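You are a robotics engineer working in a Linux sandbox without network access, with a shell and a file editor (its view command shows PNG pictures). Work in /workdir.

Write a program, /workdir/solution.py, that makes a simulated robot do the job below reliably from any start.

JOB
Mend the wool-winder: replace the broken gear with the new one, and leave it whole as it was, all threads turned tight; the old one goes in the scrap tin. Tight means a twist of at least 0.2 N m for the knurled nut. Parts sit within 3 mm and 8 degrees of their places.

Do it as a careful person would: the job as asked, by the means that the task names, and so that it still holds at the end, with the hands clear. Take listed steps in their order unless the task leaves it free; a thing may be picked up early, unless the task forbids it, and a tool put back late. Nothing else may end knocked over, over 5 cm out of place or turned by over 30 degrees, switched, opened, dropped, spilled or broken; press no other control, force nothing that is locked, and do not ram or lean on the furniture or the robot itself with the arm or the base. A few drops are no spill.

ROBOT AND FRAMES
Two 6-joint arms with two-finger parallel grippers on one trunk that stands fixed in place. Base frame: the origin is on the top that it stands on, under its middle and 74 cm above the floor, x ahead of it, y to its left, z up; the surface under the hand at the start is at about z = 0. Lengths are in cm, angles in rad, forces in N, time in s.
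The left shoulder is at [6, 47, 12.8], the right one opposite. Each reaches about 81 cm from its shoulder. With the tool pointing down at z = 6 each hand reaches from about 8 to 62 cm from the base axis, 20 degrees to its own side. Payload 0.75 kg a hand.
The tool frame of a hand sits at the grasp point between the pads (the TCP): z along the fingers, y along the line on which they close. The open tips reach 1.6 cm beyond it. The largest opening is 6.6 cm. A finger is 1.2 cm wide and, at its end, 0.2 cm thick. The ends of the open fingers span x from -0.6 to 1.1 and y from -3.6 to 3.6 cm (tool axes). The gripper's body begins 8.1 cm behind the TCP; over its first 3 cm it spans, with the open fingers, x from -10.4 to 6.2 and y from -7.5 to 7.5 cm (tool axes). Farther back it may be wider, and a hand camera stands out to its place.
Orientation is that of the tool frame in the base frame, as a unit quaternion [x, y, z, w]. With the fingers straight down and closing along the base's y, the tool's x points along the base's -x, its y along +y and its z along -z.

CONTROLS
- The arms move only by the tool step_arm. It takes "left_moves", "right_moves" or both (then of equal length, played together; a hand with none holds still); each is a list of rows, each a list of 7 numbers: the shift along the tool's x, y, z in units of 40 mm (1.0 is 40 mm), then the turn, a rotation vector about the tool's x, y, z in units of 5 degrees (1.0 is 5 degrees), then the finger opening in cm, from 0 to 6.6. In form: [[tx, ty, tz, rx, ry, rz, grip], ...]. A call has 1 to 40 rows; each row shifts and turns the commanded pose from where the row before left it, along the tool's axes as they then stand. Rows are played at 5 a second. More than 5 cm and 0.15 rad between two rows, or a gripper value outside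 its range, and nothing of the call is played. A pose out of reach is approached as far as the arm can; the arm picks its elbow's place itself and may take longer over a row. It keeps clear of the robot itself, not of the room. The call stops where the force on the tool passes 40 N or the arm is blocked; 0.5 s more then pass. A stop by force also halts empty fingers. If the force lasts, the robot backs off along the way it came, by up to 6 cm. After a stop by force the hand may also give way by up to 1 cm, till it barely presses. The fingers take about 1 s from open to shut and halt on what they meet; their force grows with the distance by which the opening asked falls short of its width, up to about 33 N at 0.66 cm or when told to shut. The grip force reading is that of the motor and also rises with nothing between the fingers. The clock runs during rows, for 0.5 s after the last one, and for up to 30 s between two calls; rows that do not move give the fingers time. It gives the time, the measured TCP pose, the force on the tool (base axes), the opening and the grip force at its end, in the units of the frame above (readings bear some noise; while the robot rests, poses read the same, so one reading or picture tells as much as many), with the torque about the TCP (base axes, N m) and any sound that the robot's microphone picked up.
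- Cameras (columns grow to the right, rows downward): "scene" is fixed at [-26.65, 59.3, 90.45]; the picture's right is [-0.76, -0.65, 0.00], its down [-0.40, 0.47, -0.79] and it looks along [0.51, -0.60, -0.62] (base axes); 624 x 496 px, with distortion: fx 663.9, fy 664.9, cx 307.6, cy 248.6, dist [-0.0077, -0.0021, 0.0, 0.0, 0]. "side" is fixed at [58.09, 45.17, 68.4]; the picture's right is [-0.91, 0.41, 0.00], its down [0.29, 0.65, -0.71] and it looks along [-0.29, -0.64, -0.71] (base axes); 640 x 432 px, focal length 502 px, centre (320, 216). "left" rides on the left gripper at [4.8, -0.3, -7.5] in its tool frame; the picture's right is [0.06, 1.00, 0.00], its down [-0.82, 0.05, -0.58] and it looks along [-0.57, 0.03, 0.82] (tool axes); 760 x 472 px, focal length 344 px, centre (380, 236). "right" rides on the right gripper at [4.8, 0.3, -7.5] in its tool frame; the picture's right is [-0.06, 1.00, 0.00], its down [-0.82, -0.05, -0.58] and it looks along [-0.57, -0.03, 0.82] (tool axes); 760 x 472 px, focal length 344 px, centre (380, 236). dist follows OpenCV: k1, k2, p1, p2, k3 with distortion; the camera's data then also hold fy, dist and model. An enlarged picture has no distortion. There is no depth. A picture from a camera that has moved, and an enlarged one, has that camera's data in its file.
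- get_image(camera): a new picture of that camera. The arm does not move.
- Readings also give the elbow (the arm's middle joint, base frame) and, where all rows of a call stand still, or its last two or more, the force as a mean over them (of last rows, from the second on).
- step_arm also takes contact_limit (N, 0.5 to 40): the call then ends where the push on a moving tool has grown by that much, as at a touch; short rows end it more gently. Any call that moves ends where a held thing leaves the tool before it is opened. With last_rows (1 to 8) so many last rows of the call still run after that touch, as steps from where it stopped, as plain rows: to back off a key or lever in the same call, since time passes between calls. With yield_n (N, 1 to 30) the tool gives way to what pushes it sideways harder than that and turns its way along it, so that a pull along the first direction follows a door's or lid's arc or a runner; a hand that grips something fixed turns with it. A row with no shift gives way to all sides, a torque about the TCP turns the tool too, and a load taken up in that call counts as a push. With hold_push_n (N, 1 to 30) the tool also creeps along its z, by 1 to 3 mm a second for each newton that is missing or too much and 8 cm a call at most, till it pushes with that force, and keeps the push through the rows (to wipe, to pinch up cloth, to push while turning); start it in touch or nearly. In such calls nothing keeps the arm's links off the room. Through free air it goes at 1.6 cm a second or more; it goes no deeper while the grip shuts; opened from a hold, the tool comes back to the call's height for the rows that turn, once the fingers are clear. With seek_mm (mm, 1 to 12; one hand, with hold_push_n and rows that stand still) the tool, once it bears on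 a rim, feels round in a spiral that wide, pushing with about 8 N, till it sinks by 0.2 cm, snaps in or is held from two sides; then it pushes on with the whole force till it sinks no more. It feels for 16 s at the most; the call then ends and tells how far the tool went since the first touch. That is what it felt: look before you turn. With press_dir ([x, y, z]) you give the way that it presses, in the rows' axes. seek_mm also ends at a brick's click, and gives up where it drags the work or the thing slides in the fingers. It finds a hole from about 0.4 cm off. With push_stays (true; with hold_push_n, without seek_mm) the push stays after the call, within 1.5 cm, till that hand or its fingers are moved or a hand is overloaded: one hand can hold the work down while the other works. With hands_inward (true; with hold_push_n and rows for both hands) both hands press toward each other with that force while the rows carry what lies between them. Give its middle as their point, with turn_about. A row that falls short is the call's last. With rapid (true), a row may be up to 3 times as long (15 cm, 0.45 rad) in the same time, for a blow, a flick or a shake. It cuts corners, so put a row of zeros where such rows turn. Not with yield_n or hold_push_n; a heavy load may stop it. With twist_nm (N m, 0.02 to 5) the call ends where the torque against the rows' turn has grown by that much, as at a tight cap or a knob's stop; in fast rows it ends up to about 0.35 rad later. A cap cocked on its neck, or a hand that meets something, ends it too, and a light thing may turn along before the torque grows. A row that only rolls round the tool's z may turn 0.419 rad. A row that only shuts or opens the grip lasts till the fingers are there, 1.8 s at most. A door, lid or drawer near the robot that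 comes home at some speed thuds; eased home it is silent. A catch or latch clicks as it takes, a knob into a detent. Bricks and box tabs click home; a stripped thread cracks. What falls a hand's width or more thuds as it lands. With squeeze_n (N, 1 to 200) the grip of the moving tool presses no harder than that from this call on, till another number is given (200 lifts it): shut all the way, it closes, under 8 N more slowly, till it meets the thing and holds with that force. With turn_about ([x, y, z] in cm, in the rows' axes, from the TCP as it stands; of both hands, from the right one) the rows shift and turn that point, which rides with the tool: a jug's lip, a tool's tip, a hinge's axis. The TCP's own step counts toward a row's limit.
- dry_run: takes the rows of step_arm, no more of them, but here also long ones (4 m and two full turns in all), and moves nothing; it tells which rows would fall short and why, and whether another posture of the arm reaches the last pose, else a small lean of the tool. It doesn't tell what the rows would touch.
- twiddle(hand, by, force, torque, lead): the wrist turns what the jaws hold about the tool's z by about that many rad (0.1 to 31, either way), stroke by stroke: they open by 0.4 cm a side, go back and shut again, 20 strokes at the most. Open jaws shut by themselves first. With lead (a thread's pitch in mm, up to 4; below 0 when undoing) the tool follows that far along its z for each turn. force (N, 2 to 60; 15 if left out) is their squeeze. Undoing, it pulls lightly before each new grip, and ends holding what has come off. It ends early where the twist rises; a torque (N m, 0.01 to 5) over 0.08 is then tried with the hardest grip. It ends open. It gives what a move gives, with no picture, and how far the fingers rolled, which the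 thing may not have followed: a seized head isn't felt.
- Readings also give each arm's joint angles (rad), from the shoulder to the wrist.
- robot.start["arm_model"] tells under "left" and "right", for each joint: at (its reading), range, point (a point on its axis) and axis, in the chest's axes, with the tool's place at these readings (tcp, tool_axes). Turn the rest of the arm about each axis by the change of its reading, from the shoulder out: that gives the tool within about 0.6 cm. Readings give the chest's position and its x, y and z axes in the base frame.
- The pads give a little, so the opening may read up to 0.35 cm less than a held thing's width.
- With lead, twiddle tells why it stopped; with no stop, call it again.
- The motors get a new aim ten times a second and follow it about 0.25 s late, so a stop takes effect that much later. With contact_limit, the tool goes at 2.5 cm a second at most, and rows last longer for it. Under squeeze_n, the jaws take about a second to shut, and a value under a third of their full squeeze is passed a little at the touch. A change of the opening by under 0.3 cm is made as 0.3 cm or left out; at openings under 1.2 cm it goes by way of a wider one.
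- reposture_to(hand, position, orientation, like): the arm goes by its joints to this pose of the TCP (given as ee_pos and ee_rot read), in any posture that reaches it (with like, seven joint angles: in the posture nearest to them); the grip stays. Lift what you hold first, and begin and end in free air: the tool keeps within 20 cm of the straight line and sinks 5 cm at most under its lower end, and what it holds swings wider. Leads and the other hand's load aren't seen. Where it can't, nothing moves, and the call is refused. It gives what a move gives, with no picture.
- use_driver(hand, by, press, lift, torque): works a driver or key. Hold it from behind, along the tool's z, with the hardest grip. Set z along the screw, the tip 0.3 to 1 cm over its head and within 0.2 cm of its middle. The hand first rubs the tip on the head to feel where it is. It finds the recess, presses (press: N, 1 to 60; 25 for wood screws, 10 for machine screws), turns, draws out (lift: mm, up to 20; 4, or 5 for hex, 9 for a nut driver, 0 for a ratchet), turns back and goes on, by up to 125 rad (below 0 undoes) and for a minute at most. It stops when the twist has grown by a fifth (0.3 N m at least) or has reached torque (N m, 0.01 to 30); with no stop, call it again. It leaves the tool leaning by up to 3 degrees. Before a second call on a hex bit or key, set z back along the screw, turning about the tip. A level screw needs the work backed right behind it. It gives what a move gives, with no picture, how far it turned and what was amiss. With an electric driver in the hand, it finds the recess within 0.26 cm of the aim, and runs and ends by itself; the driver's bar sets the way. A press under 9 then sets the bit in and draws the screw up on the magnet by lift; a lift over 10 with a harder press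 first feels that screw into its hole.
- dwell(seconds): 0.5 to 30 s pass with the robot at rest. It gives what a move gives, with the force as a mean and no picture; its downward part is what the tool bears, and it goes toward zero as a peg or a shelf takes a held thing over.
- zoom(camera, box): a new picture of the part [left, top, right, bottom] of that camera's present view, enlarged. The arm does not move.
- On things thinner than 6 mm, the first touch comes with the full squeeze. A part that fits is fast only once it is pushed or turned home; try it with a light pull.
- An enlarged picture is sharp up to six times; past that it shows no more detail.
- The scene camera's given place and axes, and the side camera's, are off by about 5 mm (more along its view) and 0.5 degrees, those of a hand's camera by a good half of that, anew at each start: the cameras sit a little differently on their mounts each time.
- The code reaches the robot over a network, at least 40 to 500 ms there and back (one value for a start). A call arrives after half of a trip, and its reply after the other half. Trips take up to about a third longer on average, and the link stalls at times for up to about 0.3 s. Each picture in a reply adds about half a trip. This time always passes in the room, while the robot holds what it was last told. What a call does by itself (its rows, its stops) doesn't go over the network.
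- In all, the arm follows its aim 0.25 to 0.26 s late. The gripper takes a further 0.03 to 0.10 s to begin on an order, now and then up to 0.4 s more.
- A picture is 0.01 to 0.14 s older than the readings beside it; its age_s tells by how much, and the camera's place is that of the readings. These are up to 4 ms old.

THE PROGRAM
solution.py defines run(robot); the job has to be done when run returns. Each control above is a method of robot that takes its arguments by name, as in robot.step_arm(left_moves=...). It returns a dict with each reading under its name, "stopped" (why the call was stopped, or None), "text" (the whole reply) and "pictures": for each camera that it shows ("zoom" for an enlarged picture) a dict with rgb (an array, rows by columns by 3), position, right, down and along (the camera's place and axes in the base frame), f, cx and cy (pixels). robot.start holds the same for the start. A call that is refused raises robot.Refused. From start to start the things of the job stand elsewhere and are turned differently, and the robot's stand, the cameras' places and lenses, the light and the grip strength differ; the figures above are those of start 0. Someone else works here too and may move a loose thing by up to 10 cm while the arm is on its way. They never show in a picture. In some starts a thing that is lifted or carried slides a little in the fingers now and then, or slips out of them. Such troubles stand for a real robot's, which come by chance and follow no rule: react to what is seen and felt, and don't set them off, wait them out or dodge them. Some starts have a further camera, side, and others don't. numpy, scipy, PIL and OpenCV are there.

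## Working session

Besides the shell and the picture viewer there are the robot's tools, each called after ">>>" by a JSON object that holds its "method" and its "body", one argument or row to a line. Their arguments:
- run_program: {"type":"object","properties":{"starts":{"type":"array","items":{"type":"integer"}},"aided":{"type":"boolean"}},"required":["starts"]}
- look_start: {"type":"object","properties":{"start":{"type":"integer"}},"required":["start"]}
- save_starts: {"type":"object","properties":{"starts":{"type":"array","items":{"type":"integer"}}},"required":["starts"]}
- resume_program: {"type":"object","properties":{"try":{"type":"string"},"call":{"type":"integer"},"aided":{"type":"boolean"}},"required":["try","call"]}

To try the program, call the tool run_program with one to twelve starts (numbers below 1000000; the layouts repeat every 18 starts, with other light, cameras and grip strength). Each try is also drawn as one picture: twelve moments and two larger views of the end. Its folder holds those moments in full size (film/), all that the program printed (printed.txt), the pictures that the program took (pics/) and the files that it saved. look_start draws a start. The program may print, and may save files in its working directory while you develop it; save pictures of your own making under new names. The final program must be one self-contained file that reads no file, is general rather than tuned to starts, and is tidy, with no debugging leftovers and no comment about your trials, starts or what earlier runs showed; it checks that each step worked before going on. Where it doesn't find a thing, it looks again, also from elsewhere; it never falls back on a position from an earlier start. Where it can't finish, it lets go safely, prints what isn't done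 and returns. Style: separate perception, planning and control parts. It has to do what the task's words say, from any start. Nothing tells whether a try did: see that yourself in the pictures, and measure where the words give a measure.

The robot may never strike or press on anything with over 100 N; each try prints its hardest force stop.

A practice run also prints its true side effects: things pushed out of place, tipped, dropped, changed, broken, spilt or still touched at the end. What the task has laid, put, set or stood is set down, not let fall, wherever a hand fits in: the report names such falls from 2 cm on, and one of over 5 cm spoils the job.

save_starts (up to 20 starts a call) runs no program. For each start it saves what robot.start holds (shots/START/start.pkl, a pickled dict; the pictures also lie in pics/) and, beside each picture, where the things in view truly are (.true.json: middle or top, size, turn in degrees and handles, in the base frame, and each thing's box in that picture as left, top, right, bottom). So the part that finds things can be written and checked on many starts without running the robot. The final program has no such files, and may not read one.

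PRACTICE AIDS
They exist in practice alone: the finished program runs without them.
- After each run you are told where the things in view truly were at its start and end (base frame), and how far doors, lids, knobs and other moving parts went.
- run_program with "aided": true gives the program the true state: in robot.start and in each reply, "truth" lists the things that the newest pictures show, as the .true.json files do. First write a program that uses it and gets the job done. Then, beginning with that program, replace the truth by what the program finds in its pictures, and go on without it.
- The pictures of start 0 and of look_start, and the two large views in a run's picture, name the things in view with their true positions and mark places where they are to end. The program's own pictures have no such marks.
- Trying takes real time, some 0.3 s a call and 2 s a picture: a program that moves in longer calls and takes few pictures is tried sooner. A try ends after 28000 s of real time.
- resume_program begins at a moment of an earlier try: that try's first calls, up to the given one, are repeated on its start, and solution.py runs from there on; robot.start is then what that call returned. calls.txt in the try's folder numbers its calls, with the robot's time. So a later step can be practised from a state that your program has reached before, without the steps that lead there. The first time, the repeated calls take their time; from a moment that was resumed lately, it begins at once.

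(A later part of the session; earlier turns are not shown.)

```bash
cd /workdir && cat src/h_plan.py
```

```text
# ======================================================================================
# Planning: grasps, places to put things, and routes
# ======================================================================================

PITCHES = (0.0, 0.2, -0.2, 0.4, -0.4, 0.6, -0.6)
HOLD_SPOTS = [(-3.8, BRIDGE_TOP), (-2.4, BRIDGE_TOP), (0.5, BRIDGE_TOP), (NUT_X[1] + 0.7, 6.3), (10.6, BRIDGE_TOP)]
BACK_OFF = 7.0


class Grasp(Pose):
    """The tool's pose in a part's frame, and the part's width there.

    Only a regular grasp serves to fit a part; the hand comes to it from above. To an odd one it comes along its
    fingers, and the part may then lie aside from their middle.
    """

    def __init__(self, pose, width, regular=True, aside=0.0):
        super().__init__(pose.p, pose.R)
        self.width, self.regular, self.aside = width, regular, aside

    def opening(self, place=None):
        """How far the fingers open to take the part, or to leave it at a place."""
        return min(OPEN, self.width + {None: 1.8 if self.regular else 1.2, "tin": 0.5}.get(place, 1.3))

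    def way_out(self, tool):
        return UP if self.regular else -tool.R[:, 2]

    def depth(self, tool, part):
        """How far fingers that stand round the part must go back to be clear of it."""
        skin, way = part.skin() - tool(PINCH), self.way_out(tool)
        return np.max(skin[np.linalg.norm(np.cross(skin, way), axis=1) < 3.2] @ way, initial=0.0) + 1.3

    def hands(self, pose, gap):
        """The hand on its way to a part at a pose."""
        tool = pose @ self
        return [hand_at(tool.shifted(back * self.way_out(tool)), gap) for back in (0, 2, 5)[:3 - self.regular]]

    def clearance(self, pose, things, place=None):
        return room(self.hands(pose.shifted(0.5 * UP), self.opening(place)), things, 1.0)

    def fits(self, pose, things, place=None):
        return self.clearance(pose, things, place) > 0.35


def effort(arm, tool, rise):
    """How awkward a pose is for an arm that must also rise from it; infinite if it can't be done."""
    low, high = arm.as_read(tool), arm.as_read(tool.shifted(rise * UP))
    if not (arm.chain.reaches(low, 1.5) and arm.chain.reaches(high, 1.0)):
        return np.inf
    span, _, roll = arm.chain.posture(low)
    return 0.3 * abs(roll) + 0.15 * max(span - 54, 0) + 0.15 * max(30 - span, 0)


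def askew(tool, bench):
    """A cost for not closing across the winder, from where the hand's camera sees it best."""
    return 0.8 * abs(tool.R[:, 1] @ bench.base.pose.R[:, 0])


def cheapest(options, works):
    """Of (cost, option) pairs, the cheapest whose option works."""
    for cost, option in sorted(options, key=lambda pair: pair[0]):
        if cost < np.inf and works(option):
            return cost, option
    return np.inf, None


def grasp_on(part, turn, pitch):
    """The tool's pose in a part's frame."""
    tool = Pose(R=rot_z(turn) @ DOWN @ rot([0.0, pitch, 0.0]))
    height = part.tips + 0.7 * np.cos(pitch) + 0.6 * abs(np.sin(pitch))
    return Grasp(tool.shifted(height * UP - tool([part.pad, 0.0, PINCH[2]])), part.width)


def rise_from(part):
    """How far a part must rise to be free of where it is."""
    return {"seat": part.clear, "holder": 2.0, "tin": 2.6}.get(part.place, 1.0) + 0.6


def grasp_options(bench, arm, part):
    """The ways in which an arm might take a part, with their costs, the cheapest first."""
    options = []
    for pitch, turn in itertools.product(PITCHES, part.grips):
        if abs(pitch) <= part.most_pitch:
            grasp = grasp_on(part, turn, pitch)
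            tool = part.pose @ grasp
            cost = 3 * abs(pitch) + 6 * pitch ** 2 + askew(tool, bench) * (part.place == "seat")
            options.append((cost + effort(arm, tool, max(rise_from(part), grasp.depth(tool, part))), pitch, grasp))
    return sorted((option for option in options if option[0] < np.inf), key=lambda option: option[0])


def can_take(bench, arm, part, things):
    return any(grasp.fits(part.pose, things + [part])
               for _, pitch, grasp in grasp_options(bench, arm, part) if abs(pitch) < 0.3)


class Target:
    """Where a part is to go, as an offset from a thing. entry and clear are as for a part's seat."""

    def __init__(self, place, anchor, offset, entry=0.0, clear=0.0):
        self.place, self.anchor, self.offset, self.entry, self.clear = place, anchor, offset, entry, clear

    @property
    def pose(self):
        return self.anchor.pose @ self.offset


def place_of(bench, part, place):
    """The target for a part on its seat, in the holder or in the tin."""
    if place == "seat":
        return Target(place, bench.base, part.seat.shifted(part.rest * UP), part.entry - part.rest,
                      part.clear - part.rest)
    if place == "holder":
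        return Target(place, bench.holder, flat(0, 0, HOLDER_SEAT), 2.0, 2.0)
    return Target(place, bench.tin, flat(0, 0, TIN_FLOOR), 0.0, 2.6)


def plan_target(bench, arm, part, grasp, place):
    """The best turn at which to put a part on its seat, in the holder or in the tin."""
    options, things = [], bench.obstacles(part)
    for turn in circle(part.sides):
        target = place_of(bench, part, place)
        target.offset = target.offset @ flat(0, 0, 0, turn)
        tool = target.pose @ grasp
        options.append((effort(arm, tool, target.clear + 0.6) + askew(tool, bench) * (place == "seat"), target))
    return cheapest(options, lambda target: grasp.fits(target.pose, things, place))


def bare_places(bench, users, part, stance, things):
    """Poses on the board that leave room round a part and suit the arms that will use them, the cheapest first."""
    taken = cKDTree(bench.board.pose.inv()(np.vstack([thing.skin() for thing in things]))[:, :2])
    grid = np.stack(np.meshgrid(np.arange(-32, 33, 2.0), np.arange(-23, 4, 1.5), [BOARD_Z]), -1).reshape(-1, 3)
    spots = bench.board.pose(grid)
    cost = 0.04 * np.linalg.norm(spots - part.pose.p, axis=1)
    if len(users) == 1:
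        cost += 0.1 * np.maximum(10 - np.abs(spots[:, 1]), 0)
    for user in users:
        cost += 0.3 * np.maximum(np.linalg.norm((spots - user.chain.shoulder)[:, :2], axis=1) - 52, 0)
    grid, cost = (a[(cost < 8) & (spots[:, 0] > 19)] for a in (grid, cost))
    footprint, places = np.unique(stance(part.points).round(1) * (1, 1, 0), axis=0), []
    for turn in circle(24) if part.sides == 1 or stance.lean > 1 else [0.0]:
        points = (grid[:, None] + footprint @ rot_z(turn).T)[..., :2]
        free = np.minimum(taken.query(points, distance_upper_bound=4.5)[0],
                          1.5 + np.min((35, 25) - np.abs(points), -1)).min(1)
        total = cost + 0.6 * np.maximum(4.5 - free, 0) + 4 * np.maximum(2.2 - free, 0)
        places += [(total[k], flat(*grid[k], turn)) for k in np.flatnonzero(free > 1.2)]
    return sorted(places, key=lambda place: place[0])


def free_of(bench, part):
    """What a part has to be kept clear of when it is parked."""
    return bench.obstacles(part) + [body for owner, body in bench.reserved.items() if owner is not part]


def plan_parking(bench, arm, part, grasp, other=None, stance=Pose()):
    """A bare place on the board for a part; with other, one from which this other arm can take it on."""
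    things, rise = free_of(bench, part), grasp.depth(stance @ grasp, part.at(stance)) + 0.9
    best, best_cost = None, np.inf
    for cost, place in bare_places(bench, [arm, other] if other else [arm], part, stance, things):
        if cost + 0.3 >= best_cost:
            break
        targets = [Target("board", bench.board, place @ flat(0, 0, 0, turn) @ stance, 0.0, 1.0)
                   for turn in circle(min(part.sides, 8))]
        options = [(cost + effort(arm, target.pose @ grasp, rise), target) for target in targets]
        cost, target = cheapest([option for option in options if option[0] < best_cost],
                                lambda target: grasp.fits(target.pose, things))
        if target and (not other or can_take(bench, other, part.at(target.pose), things)):
            best, best_cost = target, cost
    return best_cost, best


def reserve_room(bench, arms):
    """Keep room on the board for the long bridge, and for the broken gear if it may have to change arms."""
    gear, bridge = bench.parts["broken gear"], bench.parts["bridge"]
    relay = nearer(arms, bench.base.pose(gear.seat.p)) is not nearer(arms, bench.tin.pose.p)
    for part in [gear] * relay + [bridge]:
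        plans = [plan_parking(bench, arm, part, grasp_on(part, 0.0, 0.0), other if part is gear else None)
                 for arm, other in (arms, arms[::-1]) if part is gear or can_take(bench, arm, part, [])]
        _, target = min(plans, key=lambda plan: plan[0], default=(0, None))
        if target:
            bench.reserved[part] = part.at(target.pose)


def backed_off(tool, distance):
    return tool.shifted(-distance * tool.R[:, 2])


def hold_options(bench, arm, part):
    """Poses in which shut fingers can keep the winder down while a part is pulled off, the cheapest first."""
    winder, crank, pull_x = bench.base.pose, bench.parts["crank"], part.seat.p[0]
    way = np.sign(winder.R[:, 0] @ (part.pose.p - arm.chain.shoulder))
    options = []
    for x, z in HOLD_SPOTS + [(LARGE_X, HUB_TOP + 2.0)] * (crank.place == "seat"):
        press = max((25 * (14 + end * pull_x) - 15 * 14) / (14 + end * x) for end in (-1, 1))
        if way * (pull_x - x) < 3 or press > 32:
            continue
        for heading, tilt, turn in itertools.product(np.arange(-3, 4) * 0.4, (0.45, 0.65, 0.85, 1.0), circle(8)):
            yaw = winder.yaw + heading + np.pi * (way < 0)
            tool = tool_at([0, 0, 0], yaw + turn, tilt * np.cross(-UP, rot_z(yaw)[:, 0]))
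            tool = tool.shifted(winder([x, 0, z]) - tool(FINGER_END))
            if arm.chain.reaches(arm.as_read(backed_off(tool, BACK_OFF))):
                cost = 3.5 * tilt ** 2 + 0.5 * abs(heading) + 0.1 * max(press - 15, 0)
                options.append((cost + effort(arm, tool, 1), tool))
    return sorted((option for option in options if option[0] < np.inf), key=lambda option: option[0])


def plan_hold(bench, holds, part, puller):
    """The cheapest of the holds that keeps clear of the things and of the pulling hand."""
    if not holds:
        return np.inf, None
    things, pulling = bench.obstacles(), [hand_at(puller.shifted(rise * UP), part.width) for rise in (0, 2.5)]
    corners = hand_at(Pose(), 0).points[::5]
    near = pulling[0].distance(np.vstack([tool(corners) for _, tool in holds])).reshape(len(holds), -1).min(1)

    def fits(tool):
        hands = [hand_at(backed_off(tool, back), 0) for back in (0, BACK_OFF / 2, BACK_OFF)]
        return (room([hand_at(tool.shifted(1.3 * UP), 0)], things, 1.0) > 0.7 and room(hands[:2], pulling, 1.0) > 0.7
                and room(hands[2:], things + pulling, 2.5) > 2.0)

    return cheapest([hold for hold, distance in zip(holds, near) if distance > 0.9], fits)


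class Move:
    """One arm's taking of a part to a target; hold is the other hand's pose if the part has to be pulled off."""

    def __init__(self, arm, grasp, target, hold=None):
        self.arm, self.grasp, self.target, self.hold = arm, grasp, target, hold


def plan_grasps(bench, arm, other, part):
    """For each pitch of the tool the best grasp, with its cost and with the other hand's hold if it needs one."""
    options, things, tight, best = grasp_options(bench, arm, part), bench.obstacles(), part.fast, {}
    holds = hold_options(bench, other, part) if tight and options else []
    for cost, pitch, grasp in options:
        rivals = [found[0] for key, found in best.items() if tight or key == pitch]
        tool, least = part.pose @ grasp, holds[0][0] if holds else 0.0
        if cost + least < min(rivals, default=np.inf) and grasp.fits(part.pose, things):
            extra, hold = plan_hold(bench, holds, part, tool) if tight else (0.0, None)
            if cost + extra < min(rivals, default=np.inf):
                best[pitch] = cost + extra, grasp, hold
    return list(best.values())


def plan_onward(bench, arm, other, part, grasp, place, relay):
    """Where an arm can put a part: at a place, or, as a relay, on the board for the other arm to take it there."""
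    if relay:
        if part.rights is None or nearer([arm, other], place_of(bench, part, place).pose.p) is arm:
            return np.inf, None
        return plan_parking(bench, arm, part, grasp, other)
    return plan_parking(bench, arm, part, grasp) if place == "board" else plan_target(bench, arm, part, grasp, place)


def plan_move(bench, arms, part, place):
    """The easiest way to take a part to a place, or else to where the other arm can take it on."""
    options = [(*option, arm, other) for arm, other in (arms, arms[::-1])
               for option in plan_grasps(bench, arm, other, part)]
    for relay in (False,) if place == "board" else (False, True):
        best, best_cost = None, np.inf
        for cost, grasp, hold, arm, other in sorted(options, key=lambda option: option[0]):
            if cost + 0.5 < best_cost:
                extra, target = plan_onward(bench, arm, other, part, grasp, place, relay)
                if cost + extra < best_cost:
                    best, best_cost = Move(arm, grasp, target, hold), cost + extra
        if best:
            return best
    return None


# ---- parts that have fallen ----

MOST_SLANT = 1.05


def odd_grasps(part):
    """The grasps on a part's handles in which the tool comes from above, with their costs."""
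    for rank, (x, z, width, sides) in enumerate(part.handles):
        for turn, pitch in itertools.product(circle(sides), wrap(circle(36))):
            grip = Pose(R=rot_z(turn) @ DOWN @ rot([0.0, pitch, 0.0]))
            tool = part.pose @ grip
            if slant(tool) > 0.9 or abs(tool.R[2, 1]) > 0.6:
                continue
            cost = 0.3 * rank + 8 * max(width + 1.2 - OPEN, 0) + 3 * slant(tool) ** 2 + 12 * tool.R[2, 1] ** 2
            cost += sum(2.0 * (angle_between(tool.R, failed) < 0.4) for failed in part.tried)
            for short, aside in itertools.product((0.0, 0.2, 0.4), (0.0, 0.45, -0.45)):
                pose = grip.shifted((x, 0, z) - grip(PINCH + (0, aside, short)))
                yield cost + 2 * short + 2 * abs(aside), Grasp(pose, width, False, aside)


def tipped(part, grasp, tilt):
    """The pose of a part on level ground, tipped about the line of the fingers so that the tool stands steeper."""
    return lying(part, rot(tilt * np.copysign(1.0, grasp.R[2, 0]) * -grasp.R[:, 1]))


def stances(part, grasp):
    """The poses in which a part, held so, can be let go to settle upright, with their costs."""
    poses = [tipped(part, grasp, tilt) for tilt in np.arange(0.0, min(part.rights, slant(grasp)) + 0.01, 0.1)]
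    return [(2 * slant(pose @ grasp) ** 2 + 2 * pose.lean + 4 * pose.lean ** 2, pose) for pose in poses
            if slant(pose @ grasp) < MOST_SLANT]


def plan_righting(bench, arm, part, grasp):
    """Where a part in an odd grasp can be left upright: on the board, or in its holder if it cannot stand."""
    if part.rights is None:
        camera_sees = slant(grasp) < 0.5 or slant(grasp) < MOST_SLANT and grasp.R[2, 0] > 0
        return plan_target(bench, arm, part, grasp, "holder")[1] if camera_sees else None
    _, stance = cheapest(stances(part, grasp), lambda pose: grasp.fits(pose, []))
    return stance and plan_parking(bench, arm, part, grasp, stance=stance)[1]


def plan_laying(bench, arms, arm, part, grasp):
    """Where a part in an odd grasp can be laid on its side, its top towards an arm that can then right it."""
    stance = tipped(part, grasp, part.pose.lean if 1.4 < part.pose.lean < 2.3 else np.pi / 2)
    if slant(stance @ grasp) > MOST_SLANT or not grasp.fits(stance, []):
        return None
    things, targets = free_of(bench, part), []
    for _, place in bare_places(bench, [arm], part, stance, things):
        target = Target("astray", bench.board, place @ stance, 0.0, 1.0)
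        towards = [unit(user.chain.shoulder - target.pose.p)[:2] @ unit(target.pose.R[:2, 2]) for user in arms]
        if (max(towards) > 0.75 and all(np.linalg.norm(target.pose.p - known.pose.p) > 5 for known in targets)
                and effort(arm, target.pose @ grasp, 4) < 2 and grasp.fits(target.pose, things)):
            present, part.pose = part.pose, target.pose
            onward, part.pose = plan_rescue(bench, arms, part, may_lay=False), present
            if onward:
                return target
            targets.append(target)
            if len(targets) > 7:
                break
    return targets[0] if targets else None


def plan_rescue(bench, arms, part, may_lay=True):
    """How to take a part that lies astray and right it, or else lay it where that can be done.

    If there is no other way, the fingers may brush what lies beside the part.
    """
    things, spare = bench.obstacles(part), part.rights or 0.0

    @functools.lru_cache(maxsize=None)
    def clearance(grasp):
        closes = apart(grasp.hands(part.pose, grasp.width + 0.5 + 2 * abs(grasp.aside)), [part], 1.0) > 0
        return grasp.clearance(part.pose, things) if closes else -np.inf

    options = []
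    for cost, grasp in odd_grasps(part):
        tool = part.pose @ grasp
        if grasp.fits(part.pose, [bench.board]):
            poses = ((tool, 1.6), (backed_off(tool, grasp.depth(tool, part)), 0.0))
            options += [(cost + max(effort(arm, *pose) for pose in poses), arm, grasp) for arm in arms]
    for margin, laying in itertools.product((0.35, 0.0, -0.35), (False, True)) if may_lay else [(0.35, False)]:
        easy, most = (np.pi / 2, np.pi) if laying else (spare / 2, spare + MOST_SLANT)
        ranked = sorted(options, key=lambda option: option[0] + 2 * max(slant(option[2]) - easy, 0) ** 2)
        fitting = ((arm, grasp) for cost, arm, grasp in ranked
                   if cost < np.inf and slant(grasp) < most and clearance(grasp) > margin)
        for arm, grasp in itertools.islice(fitting, 120):
            target = plan_laying(bench, arms, arm, part, grasp) if laying else plan_righting(bench, arm, part, grasp)
            if target:
                return Move(arm, grasp, target)
    return None


def plan_for_held(bench, arm, other, part, grasp, place):
    """Where to put a part that is in the hand: at a place, or else wherever it can be taken anew."""
    if not grasp.regular:
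        return plan_righting(bench, arm, part, grasp) or plan_laying(bench, [arm, other], arm, part, grasp)
    safe = "board" if part.rights is not None else "holder"
    plans = [(place, False), (place, True)] * (place != "board") + [(safe, False)]
    return next(filter(None, (plan_onward(bench, arm, other, part, grasp, *plan)[1] for plan in plans)), None)


# ---- routes ----


def within_reach(arm, tool):
    """The pose, leaning away from the shoulder as far as it must for the arm to get there."""
    axis = np.cross(-UP, rot_z(arm.chain.bearing(tool.p))[:, 0])
    for lean in np.arange(0, 1.0, 0.05):
        leaning = tool.turned(lean * axis, tool.p)
        if arm.chain.posture(arm.as_read(leaning))[0] < arm.chain.upper + arm.chain.fore - 0.8:
            break
    return leaning


def plan_route(arm, goal, things, margin=1.8):
    """The lowest way to a pose, or to just above it, on which the hand and its load keep clear of all things."""
    shapes = [hand_at(Pose(), max(arm.gap, arm.grip))] + ([arm.load.at(arm.hold)] if arm.load else [])
    poses, heights = [arm.pose] + arm.chain.between(arm.pose, goal), []
    for pose in poses:
        for _ in range(25):
            lack = margin - room(moved(shapes, within_reach(arm, pose)), things, margin)
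            if lack <= 0:
                break
            pose = pose.shifted(max(lack, 0.4) * UP)
        heights.append(pose.p[2])
    heights = np.array(heights)
    lifted = np.where(heights > [pose.p[2] for pose in poses], heights, 0)
    cruise = np.maximum(heights, np.maximum(np.r_[0, lifted[:-1]], np.r_[lifted[1:], 0]))
    cruise = np.minimum(np.maximum.accumulate(cruise), np.maximum.accumulate(cruise[::-1])[::-1])
    route = [Pose([*pose.p[:2], z], pose.R) for pose, z in zip(poses + [goal], [*cruise, heights[-1]])]
    return [within_reach(arm, pose) for pose in route]


def viewpoint(arm, point, height):
    """A pose from which a hand's camera has a good view of a point."""
    yaw = arm.chain.bearing(point)
    return within_reach(arm, tool_at([*(point - 0.25 * height * rot_z(yaw)[:, 0] + 2 * rot_z(yaw)[:, 0])[:2], height], yaw))


def search_area(bench):
    """Points over the board and the table round it, where a loose thing may have got to."""
    grid = np.meshgrid(np.arange(-48, 49, 3.0), np.arange(-35, 6, 3.0), [BOARD_Z + 1])
    points = bench.board.pose(np.stack(grid, -1).reshape(-1, 3))
    return points[(points[:, 0] > 14) & (points[:, 0] < 55)]


def next_spot(unseen, start):
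    """The middle of the patch of unseen points that is nearest to start."""
    if not len(unseen):
        return None
    patch = unseen[np.linalg.norm(unseen - unseen[np.linalg.norm(unseen - start, axis=1).argmin()], axis=1) < 9]
    return patch[np.linalg.norm(patch - patch.mean(0), axis=1).argmin()]


def nearer(arms, point):
    return min(arms, key=lambda arm: np.linalg.norm(point - arm.chain.shoulder))


def resting_pose(arm):
    way = np.sign(arm.chain.shoulder[1])
    position = np.array([30.0, 40.0 * way, 23.0])
    return tool_at(position, arm.chain.bearing(position) - 0.6 * way)
```

```bash
cd /workdir && cat src/c_view.py
```

```text
# ======================================================================================
# Perception: pictures, and fitting solids to their outlines
# ======================================================================================

# Colours as (log brightness, log red/green, log blue/green) against the grey board,
# each with its spread.
COLOURS = {
    "board": ((0.0, 0.0, 0.0), (0.5, 0.10, 0.12)),
    "green": ((-0.25, -0.40, -0.17), (0.55, 0.16, 0.14)),
    "post": ((-0.55, -0.50, -0.20), (0.60, 0.25, 0.18)),
    "cream": ((0.40, 0.0, -0.03), (0.35, 0.08, 0.13)),
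    "white": ((0.55, -0.02, 0.08), (0.32, 0.08, 0.10)),
    "orange": ((-0.15, 0.62, -0.80), (0.50, 0.20, 0.35)),
    "red": ((-0.25, 1.15, 0.10), (0.50, 0.35, 0.25)),
    "blue": ((0.0, -0.52, 0.33), (0.50, 0.22, 0.16)),
    "brass": ((-0.10, 0.20, -0.85), (0.55, 0.14, 0.32)),
    "yellow": ((0.05, 0.12, -1.00), (0.45, 0.13, 0.35)),
    "wood": ((0.25, 0.16, -0.28), (0.45, 0.10, 0.20)),
    "knob": ((-0.45, 0.30, -0.34), (0.60, 0.18, 0.20)),
    "steel": ((0.35, 0.0, 0.03), (0.45, 0.13, 0.18)),
    "slate": ((-0.35, -0.03, 0.12), (0.55, 0.10, 0.14)),
    "hole": ((-0.9, 0.0, 0.0), (0.70, 0.50, 0.60)),
    "black": ((-1.3, 0.0, 0.03), (0.60, 0.20, 0.20)),
    "any": ((0.0, 0.0, 0.0), (0.90, 3.00, 3.00)),
}
COLOUR_INDEX = {name: i for i, name in enumerate(COLOURS)}
COLOUR_MEAN = np.array([c[0] for c in COLOURS.values()])
COLOUR_SPREAD = np.array([c[1] for c in COLOURS.values()])
BRIGHT_GREYS = [COLOUR_INDEX[name] for name in ("cream", "white", "steel")]
UNKNOWN = -1
NARROW, WIDE, WIDEST = (10, 6, 4, 2.7), (22, 14, 8, 5, 3.5, 2.7), (36, 26, 18, 12, 8, 5, 3.5, 2.7)


def tone(rgb):
    rgb = rgb + 4.0
    return np.log(np.stack([rgb.mean(-1), rgb[..., 0] / rgb[..., 1], rgb[..., 2] / rgb[..., 1]], -1))


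def board_tone(rgb):
    """The tone of the commonest dull grey in a picture."""
    tones = tone(cv2.resize(rgb, None, fx=0.2, fy=0.2, interpolation=cv2.INTER_AREA)).reshape(-1, 3)
    tones = tones[(tones[:, 0] > 4.1) & (np.abs(tones[:, 1] - 0.04) < 0.14) & (np.abs(tones[:, 2] + 0.13) < 0.2)]
    if len(tones) < 50:
        return np.array([4.8, 0.04, -0.13])
    centre = np.array([np.percentile(tones[:, 0], 35), *np.median(tones[:, 1:], 0)])
    for _ in range(4):
        weight = np.exp(-0.5 * np.sum(((tones - centre) / (0.15, 0.04, 0.05)) ** 2, 1)) + 1e-9
        centre = weight @ tones / weight.sum()
    return centre


class View:
    """One picture with its pinhole camera. The camera's axes are right, down and along."""

    def __init__(self, picture):
        self.rgb = np.asarray(picture["rgb"], np.float32)
        self.height, self.width = self.rgb.shape[:2]
        self.f = np.array([picture["f"], picture.get("fy", picture["f"])])
        self.centre = np.array([picture["cx"], picture["cy"]]) - 0.5
        u, _, vt = np.linalg.svd(np.c_[picture["right"], picture["down"], picture["along"]])
        self.camera = Pose(picture["position"], u @ vt)
        self.grey = board_tone(self.rgb)
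        self.hidden = np.zeros((self.height, self.width), bool)

    def local(self, points):
        return (points - self.camera.p) @ self.camera.R

    def pixels(self, points):
        seen = self.local(points)
        return seen[..., :2] / np.maximum(seen[..., 2:], 1e-3) * self.f + self.centre

    def rays(self, pixels):
        return unit(np.c_[(pixels - self.centre) / self.f, np.ones(len(pixels))]) @ self.camera.R.T

    def sample(self, pixels):
        pixels = np.asarray(pixels, np.float32)
        return cv2.remap(self.rgb, pixels[..., 0], pixels[..., 1], cv2.INTER_LINEAR, borderMode=cv2.BORDER_REPLICATE)

    def cells(self, pixels):
        """The rows and columns of pixels, held within the picture."""
        return (np.clip(pixels[..., 1] + 0.5, 0, self.height - 1).astype(int),
                np.clip(pixels[..., 0] + 0.5, 0, self.width - 1).astype(int))

    def sees(self, pixels, margin=3):
        inside = np.all((pixels >= margin) & (pixels < (self.width - margin, self.height - margin)), -1)
        return inside & ~self.hidden[self.cells(pixels)]

    def misfit(self, rgb, colour):
        """Squared distance, in spreads, between pixel values and colours of the table above."""
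        return np.sum(((tone(rgb) - self.grey - COLOUR_MEAN[colour]) / COLOUR_SPREAD[colour]) ** 2, -1)

    def likeness(self, colour):
        """For each pixel, how much it looks like a colour, from 0 to 1."""
        if colour not in BRIGHT_GREYS:
            return np.exp(-self.misfit(self.rgb, colour) / 6)
        tones = tone(self.rgb) - self.grey
        hue = np.sum(((tones - COLOUR_MEAN[colour]) / COLOUR_SPREAD[colour])[..., 1:] ** 2, -1)
        return np.clip(0.3 + 1.4 * tones[..., 0], 0, 1) * np.exp(-hue / 8)


def cast(bodies, eye, rays, skip=None):
    """Distance and colour of the first solid along each ray."""
    depth, colour = np.full(len(rays), np.inf), np.full(len(rays), COLOUR_INDEX["board"])
    for body in bodies:
        near = np.flatnonzero(np.linalg.norm(np.cross(rays, body.pose(body.middle) - eye), axis=1) < body.radius + 0.3)
        origin, local = body.pose.inv()(eye), rays[near] @ body.pose.R
        for solid in body.solids if len(near) else ():
            t = solid.hit(origin, local)
            if skip is not None:
                t[skip[near] == id(solid)] = np.inf
            first = t < depth[near]
            depth[near[first]], colour[near[first]] = t[first], COLOUR_INDEX.get(solid.colour, UNKNOWN)
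    return depth, colour


def outline(eye, bodies, others, spacing):
    """Points of the bodies' outlines that can be seen from eye, the way out there, and the colours on both sides."""
    found, creases = [], bodies[0].creases
    for body in bodies:
        for solid in body.solids:
            if solid.edges and solid.colour:
                points, out = solid.outline(body.pose.inv()(eye), spacing, creases)
                found.append((body.pose(points), out @ body.pose.R.T, np.full(len(out), id(solid)),
                              np.full(len(out), COLOUR_INDEX[solid.colour])))
    points, out, owner, inner = (np.concatenate(column) for column in zip(*found))
    reach = np.linalg.norm(points - eye, axis=1)
    aside = out * np.minimum(reach, 40)[:, None]
    rays = unit(np.vstack([points - 0.002 * aside, points + 0.005 * aside]) - eye)
    depth, colour = (a.reshape(2, -1) for a in cast(bodies + others, eye, rays, np.tile(owner, 2)))
    keep = (depth[0] > reach - 0.15) & (depth[1] > reach - 0.4) & (colour[1] != UNKNOWN)
    keep &= creases | (colour[1] != inner)
    return points[keep], out[keep], inner[keep], colour[1][keep]


def find_edges(view, pixels, normal, inner, outer, reach):
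    """For each outline point, the offset along its normal of the likeliest edge, and a weight."""
    step = 0.5 if reach <= 8 else 1.0
    side, span = int(2.5 / step), int(1 / step)
    offsets = np.arange(-int(reach / step) - side - 1, int(reach / step) + side + 2) * step
    line = pixels[:, None] + offsets[None, :, None] * normal[:, None]
    across = normal[:, None, ::-1] * (1, -1)
    profile = sum(view.sample(line + k * across) for k in (-1.2, 0, 1.2)) / 3
    index = np.arange(side, len(offsets) - side)
    change = (profile[:, index + span] - profile[:, index - span]) / np.exp(view.grey[0])
    shade = change.mean(-1, keepdims=True)
    strength = np.sqrt(shade[..., 0] ** 2 + 3 * np.sum((change - shade) ** 2, -1))
    misfit = view.misfit(profile[:, index - side], inner[:, None])
    misfit = misfit + 0.5 * np.minimum(view.misfit(profile[:, index + side], outer[:, None]), 9)
    score = strength / (strength + 0.25) * np.exp(-misfit / 6 - 0.5 * (offsets[index] / reach) ** 2)
    score = (score * view.sees(line[:, index], 2))[:, 1:-1]
    middle = strength[:, 1:-1]
    score *= (middle >= strength[:, :-2]) & (middle > strength[:, 2:]) & (middle > 0.06)
    best, rows = score.argmax(1), np.arange(len(pixels))
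    a, b, c = (strength[rows, best + k] for k in range(3))
    offset = offsets[index[best + 1]] + step * np.clip(0.5 * (a - c) / np.minimum(a - 2 * b + c, -1e-9), -1, 1)
    return offset, np.clip(score[rows, best] / 0.3, 0, 1) * (score[rows, best] > 0.05)


class Fit:
    """A motion of some bodies, with the share and the number of their outline points that then lie on edges."""

    def __init__(self, motion=None, share=0.0, count=0, clarity=0.0):
        self.motion, self.share, self.count = motion or Pose(), share, count
        self.clarity = clarity      # how strong these edges are, and how true in colour

    @property
    def quality(self):
        return self.share * self.count / (self.count + 8)

    @property
    def evidence(self):
        """The points that lie on edges, less those that do not."""
        return self.count * (2 - 1 / max(self.share, 0.01))


def fit_outline(view, bodies, others, slack, pivot, reaches=NARROW, spacing=0.2, behind=None):
    """Move bodies from their expected poses until their outlines lie on the picture's edges.

    slack gives how far they are likely to be shifted along x, y, z and turned about these axes through pivot.
    """
    state, prior = np.zeros(6), np.diag(1 / np.square(slack))
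    motion, result = Pose(), Fit()
    for reach in reaches:
        points, out, inner, outer = outline(view.camera.p, moved(bodies, motion), others, spacing)
        keep = view.sees(view.pixels(points))
        if keep.sum() < 8:
            return Fit()
        points, out, inner = points[keep], out[keep], inner[keep]
        outer = np.full(len(inner), COLOUR_INDEX[behind]) if behind else outer[keep]
        sight, pixels = points - view.camera.p, view.pixels(points)
        normal = unit((np.cross(np.cross(sight, out), sight) @ view.camera.R)[:, :2] / view.f)
        offset, weight = find_edges(view, pixels, normal, inner, outer, reach)
        target, points = np.sum(pixels * normal, 1) + offset, motion.inv()(points)
        for scale in (reach, reach / 2, reach / 3, max(reach / 5, 0.7)):
            seen = view.local(motion(points))
            error = target - np.sum(view.pixels(motion(points)) * normal, 1)
            pull = normal * view.f / seen[:, 2:]
            pull = np.c_[pull, -np.sum(pull * seen[:, :2], 1) / seen[:, 2]] @ view.camera.R.T
            jacobian = np.c_[pull, np.cross((points - pivot) @ motion.R.T, pull)]
            w = 0.25 * weight / (1 + (error / scale) ** 2) ** 2 / max(scale, 1.0) ** 2
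            state += np.linalg.solve(jacobian.T @ (jacobian * w[:, None]) + prior,
                                     jacobian.T @ (w * error) - prior @ state)
            motion = Pose().turned(state[3:], pivot).shifted(state[:3])
        agree = (weight > 0) & (np.abs(error) < 1.2 + 8 / np.maximum(seen[:, 2], 8))
        result = Fit(motion, agree.mean(), int(agree.sum()), weight @ agree / max(agree.sum(), 1))
    return result


def mistakable(colour):
    """For each colour of the table, and last for an unknown one, whether it might be taken for this colour."""
    near = np.sum(((COLOUR_MEAN - COLOUR_MEAN[colour]) / COLOUR_SPREAD[colour]) ** 2, 1) < 6
    near[[COLOUR_INDEX["white"], COLOUR_INDEX["any"]]] = True
    return np.r_[near, True]


def sweep(view, bodies, others, radius, groups, step, count=3):
    """For each group of motions: those motions, shifted within radius, that lay the bodies on patches of their own
    colours, the best first."""
    eye, line = view.camera.p, np.arange(-int(radius / step), int(radius / step) + 1) * step
    shifts = np.stack(np.meshgrid(line, line, [0.0]), -1).reshape(-1, 3)
    shifts = shifts[np.linalg.norm(shifts, axis=1) <= radius]
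    coarse = np.stack(np.meshgrid(np.arange(2, view.width, 4), np.arange(2, view.height, 4)), -1)
    depth, known = (a.reshape(coarse.shape[:2]) for a in cast(others, eye, view.rays(coarse.reshape(-1, 2))))
    blur = 0.4 * step * view.f[0] / np.linalg.norm(groups[0][0](bodies[0].pose.p) - eye)

    @functools.lru_cache(maxsize=None)
    def patches(colour):
        explained = (np.isfinite(depth) & mistakable(colour)[known]).astype(np.float32)
        free = ~view.hidden & (cv2.resize(explained, (view.width, view.height)) == 0)
        free[[0, -1]] = free[:, [0, -1]] = False
        return np.where(free, cv2.GaussianBlur(view.likeness(colour), (0, 0), blur), np.nan)

    def best_shifts(motion):
        points, out, inner, _ = outline(eye, moved(bodies, motion), [], 0.25)
        score, chosen = np.zeros(len(shifts)), np.linspace(0, len(points) - 1, min(len(points), 100)).astype(int)
        for colour in set(inner[chosen]):
            k = chosen[inner[chosen] == colour]
            inside, outside = (view.cells(view.pixels((points[k] + way * step * out[k])[:, None] + shifts))
                               for way in (-0.45, 1.0))
            score += np.nansum(patches(colour)[inside] - patches(colour)[outside], 0)
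        for _ in range(4):
            best = score.argmax()
            yield score[best] / max(len(chosen), 20), motion.shifted(shifts[best])
            score[np.linalg.norm(shifts - shifts[best], axis=1) < 3 * step] = -1

    def best_motions(group):
        kept = []
        for _, motion in sorted((pair for motion in group for pair in best_shifts(motion)), key=lambda pair: -pair[0]):
            skin = motion(bodies[0].skin())
            if len(kept) < count and all(cKDTree(skin).query(known)[0].max() > step for _, known in kept):
                kept.append((motion, skin))
        return [motion for motion, _ in kept]

    return [best_motions(group) for group in groups]


def fit_after(view, bodies, others, motion, slack, step):
    """The fit of bodies that are first given a motion which is right to within about step."""
    pivot = motion(bodies[0].pose(bodies[0].middle))
    size = view.f[0] / np.linalg.norm(pivot - view.camera.p)
    reaches = [reach for reach in WIDE if reach < max(2.2 * step * size, 6)]
    fit = fit_outline(view, moved(bodies, motion), others, slack, pivot, reaches, min(step / 3, 0.5))
    fit.motion = fit.motion @ motion
    return fit


def best_of(fits):
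    return max(fits, key=lambda fit: fit.quality, default=Fit())


def search(view, bodies, others, radius, turns, step, slack):
    """The best fit of bodies anywhere within radius of their poses, turned by one of turns."""
    spins = [Pose().turned(turn * UP, bodies[0].pose.p) for turn in turns]
    motions = sweep(view, bodies, others, radius, [spins], step, 5)[0]
    best = best_of(fit_after(view, bodies, others, motion, slack, step) for motion in motions)
    around = [best.motion.shifted(2 * step * rot_z(angle)[:, 0]) for angle in circle(6)] * int(0.2 < best.quality < 0.85)
    return best_of([best] + [fit_after(view, bodies, others, motion, slack, step) for motion in around])


def tooth_phase(view, pose, teeth, others):
    """How far a gear's teeth are turned from the x axis of pose, and how clearly their bright ridges stand out."""
    steps = 16
    angle, radius = np.meshgrid(np.arange(teeth.count * steps) * teeth.pitch / steps,
                                teeth.root + np.array([0.12, 0.22, 0.32]))
    points = pose(teeth.centre + np.stack([radius * np.cos(angle), radius * np.sin(angle), 0 * angle], -1))
    pixels, sight = view.pixels(points), points[1] - view.camera.p
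    seen = view.sees(pixels).all(0) & (cast(others, view.camera.p, unit(sight))[0] > np.linalg.norm(sight, axis=1) - 0.3)
    whole = seen.reshape(teeth.count, steps).all(1)
    if whole.sum() < 4:
        return 0.0, 0.0
    red = np.log(view.sample(pixels)[..., 0] + 20).mean(0).reshape(teeth.count, steps)[whole]
    comb = sum(np.roll(red.mean(0), k) for k in (-1, 0, 0, 1)) / 4
    peak = comb.argmax()
    a, b, c = comb[np.arange(peak - 1, peak + 2) % steps]
    phase = (peak + 0.5 * (a - c) / min(a - 2 * b + c, -1e-9)) * teeth.pitch / steps
    return wrap(phase, teeth.pitch), b - comb.mean()
```

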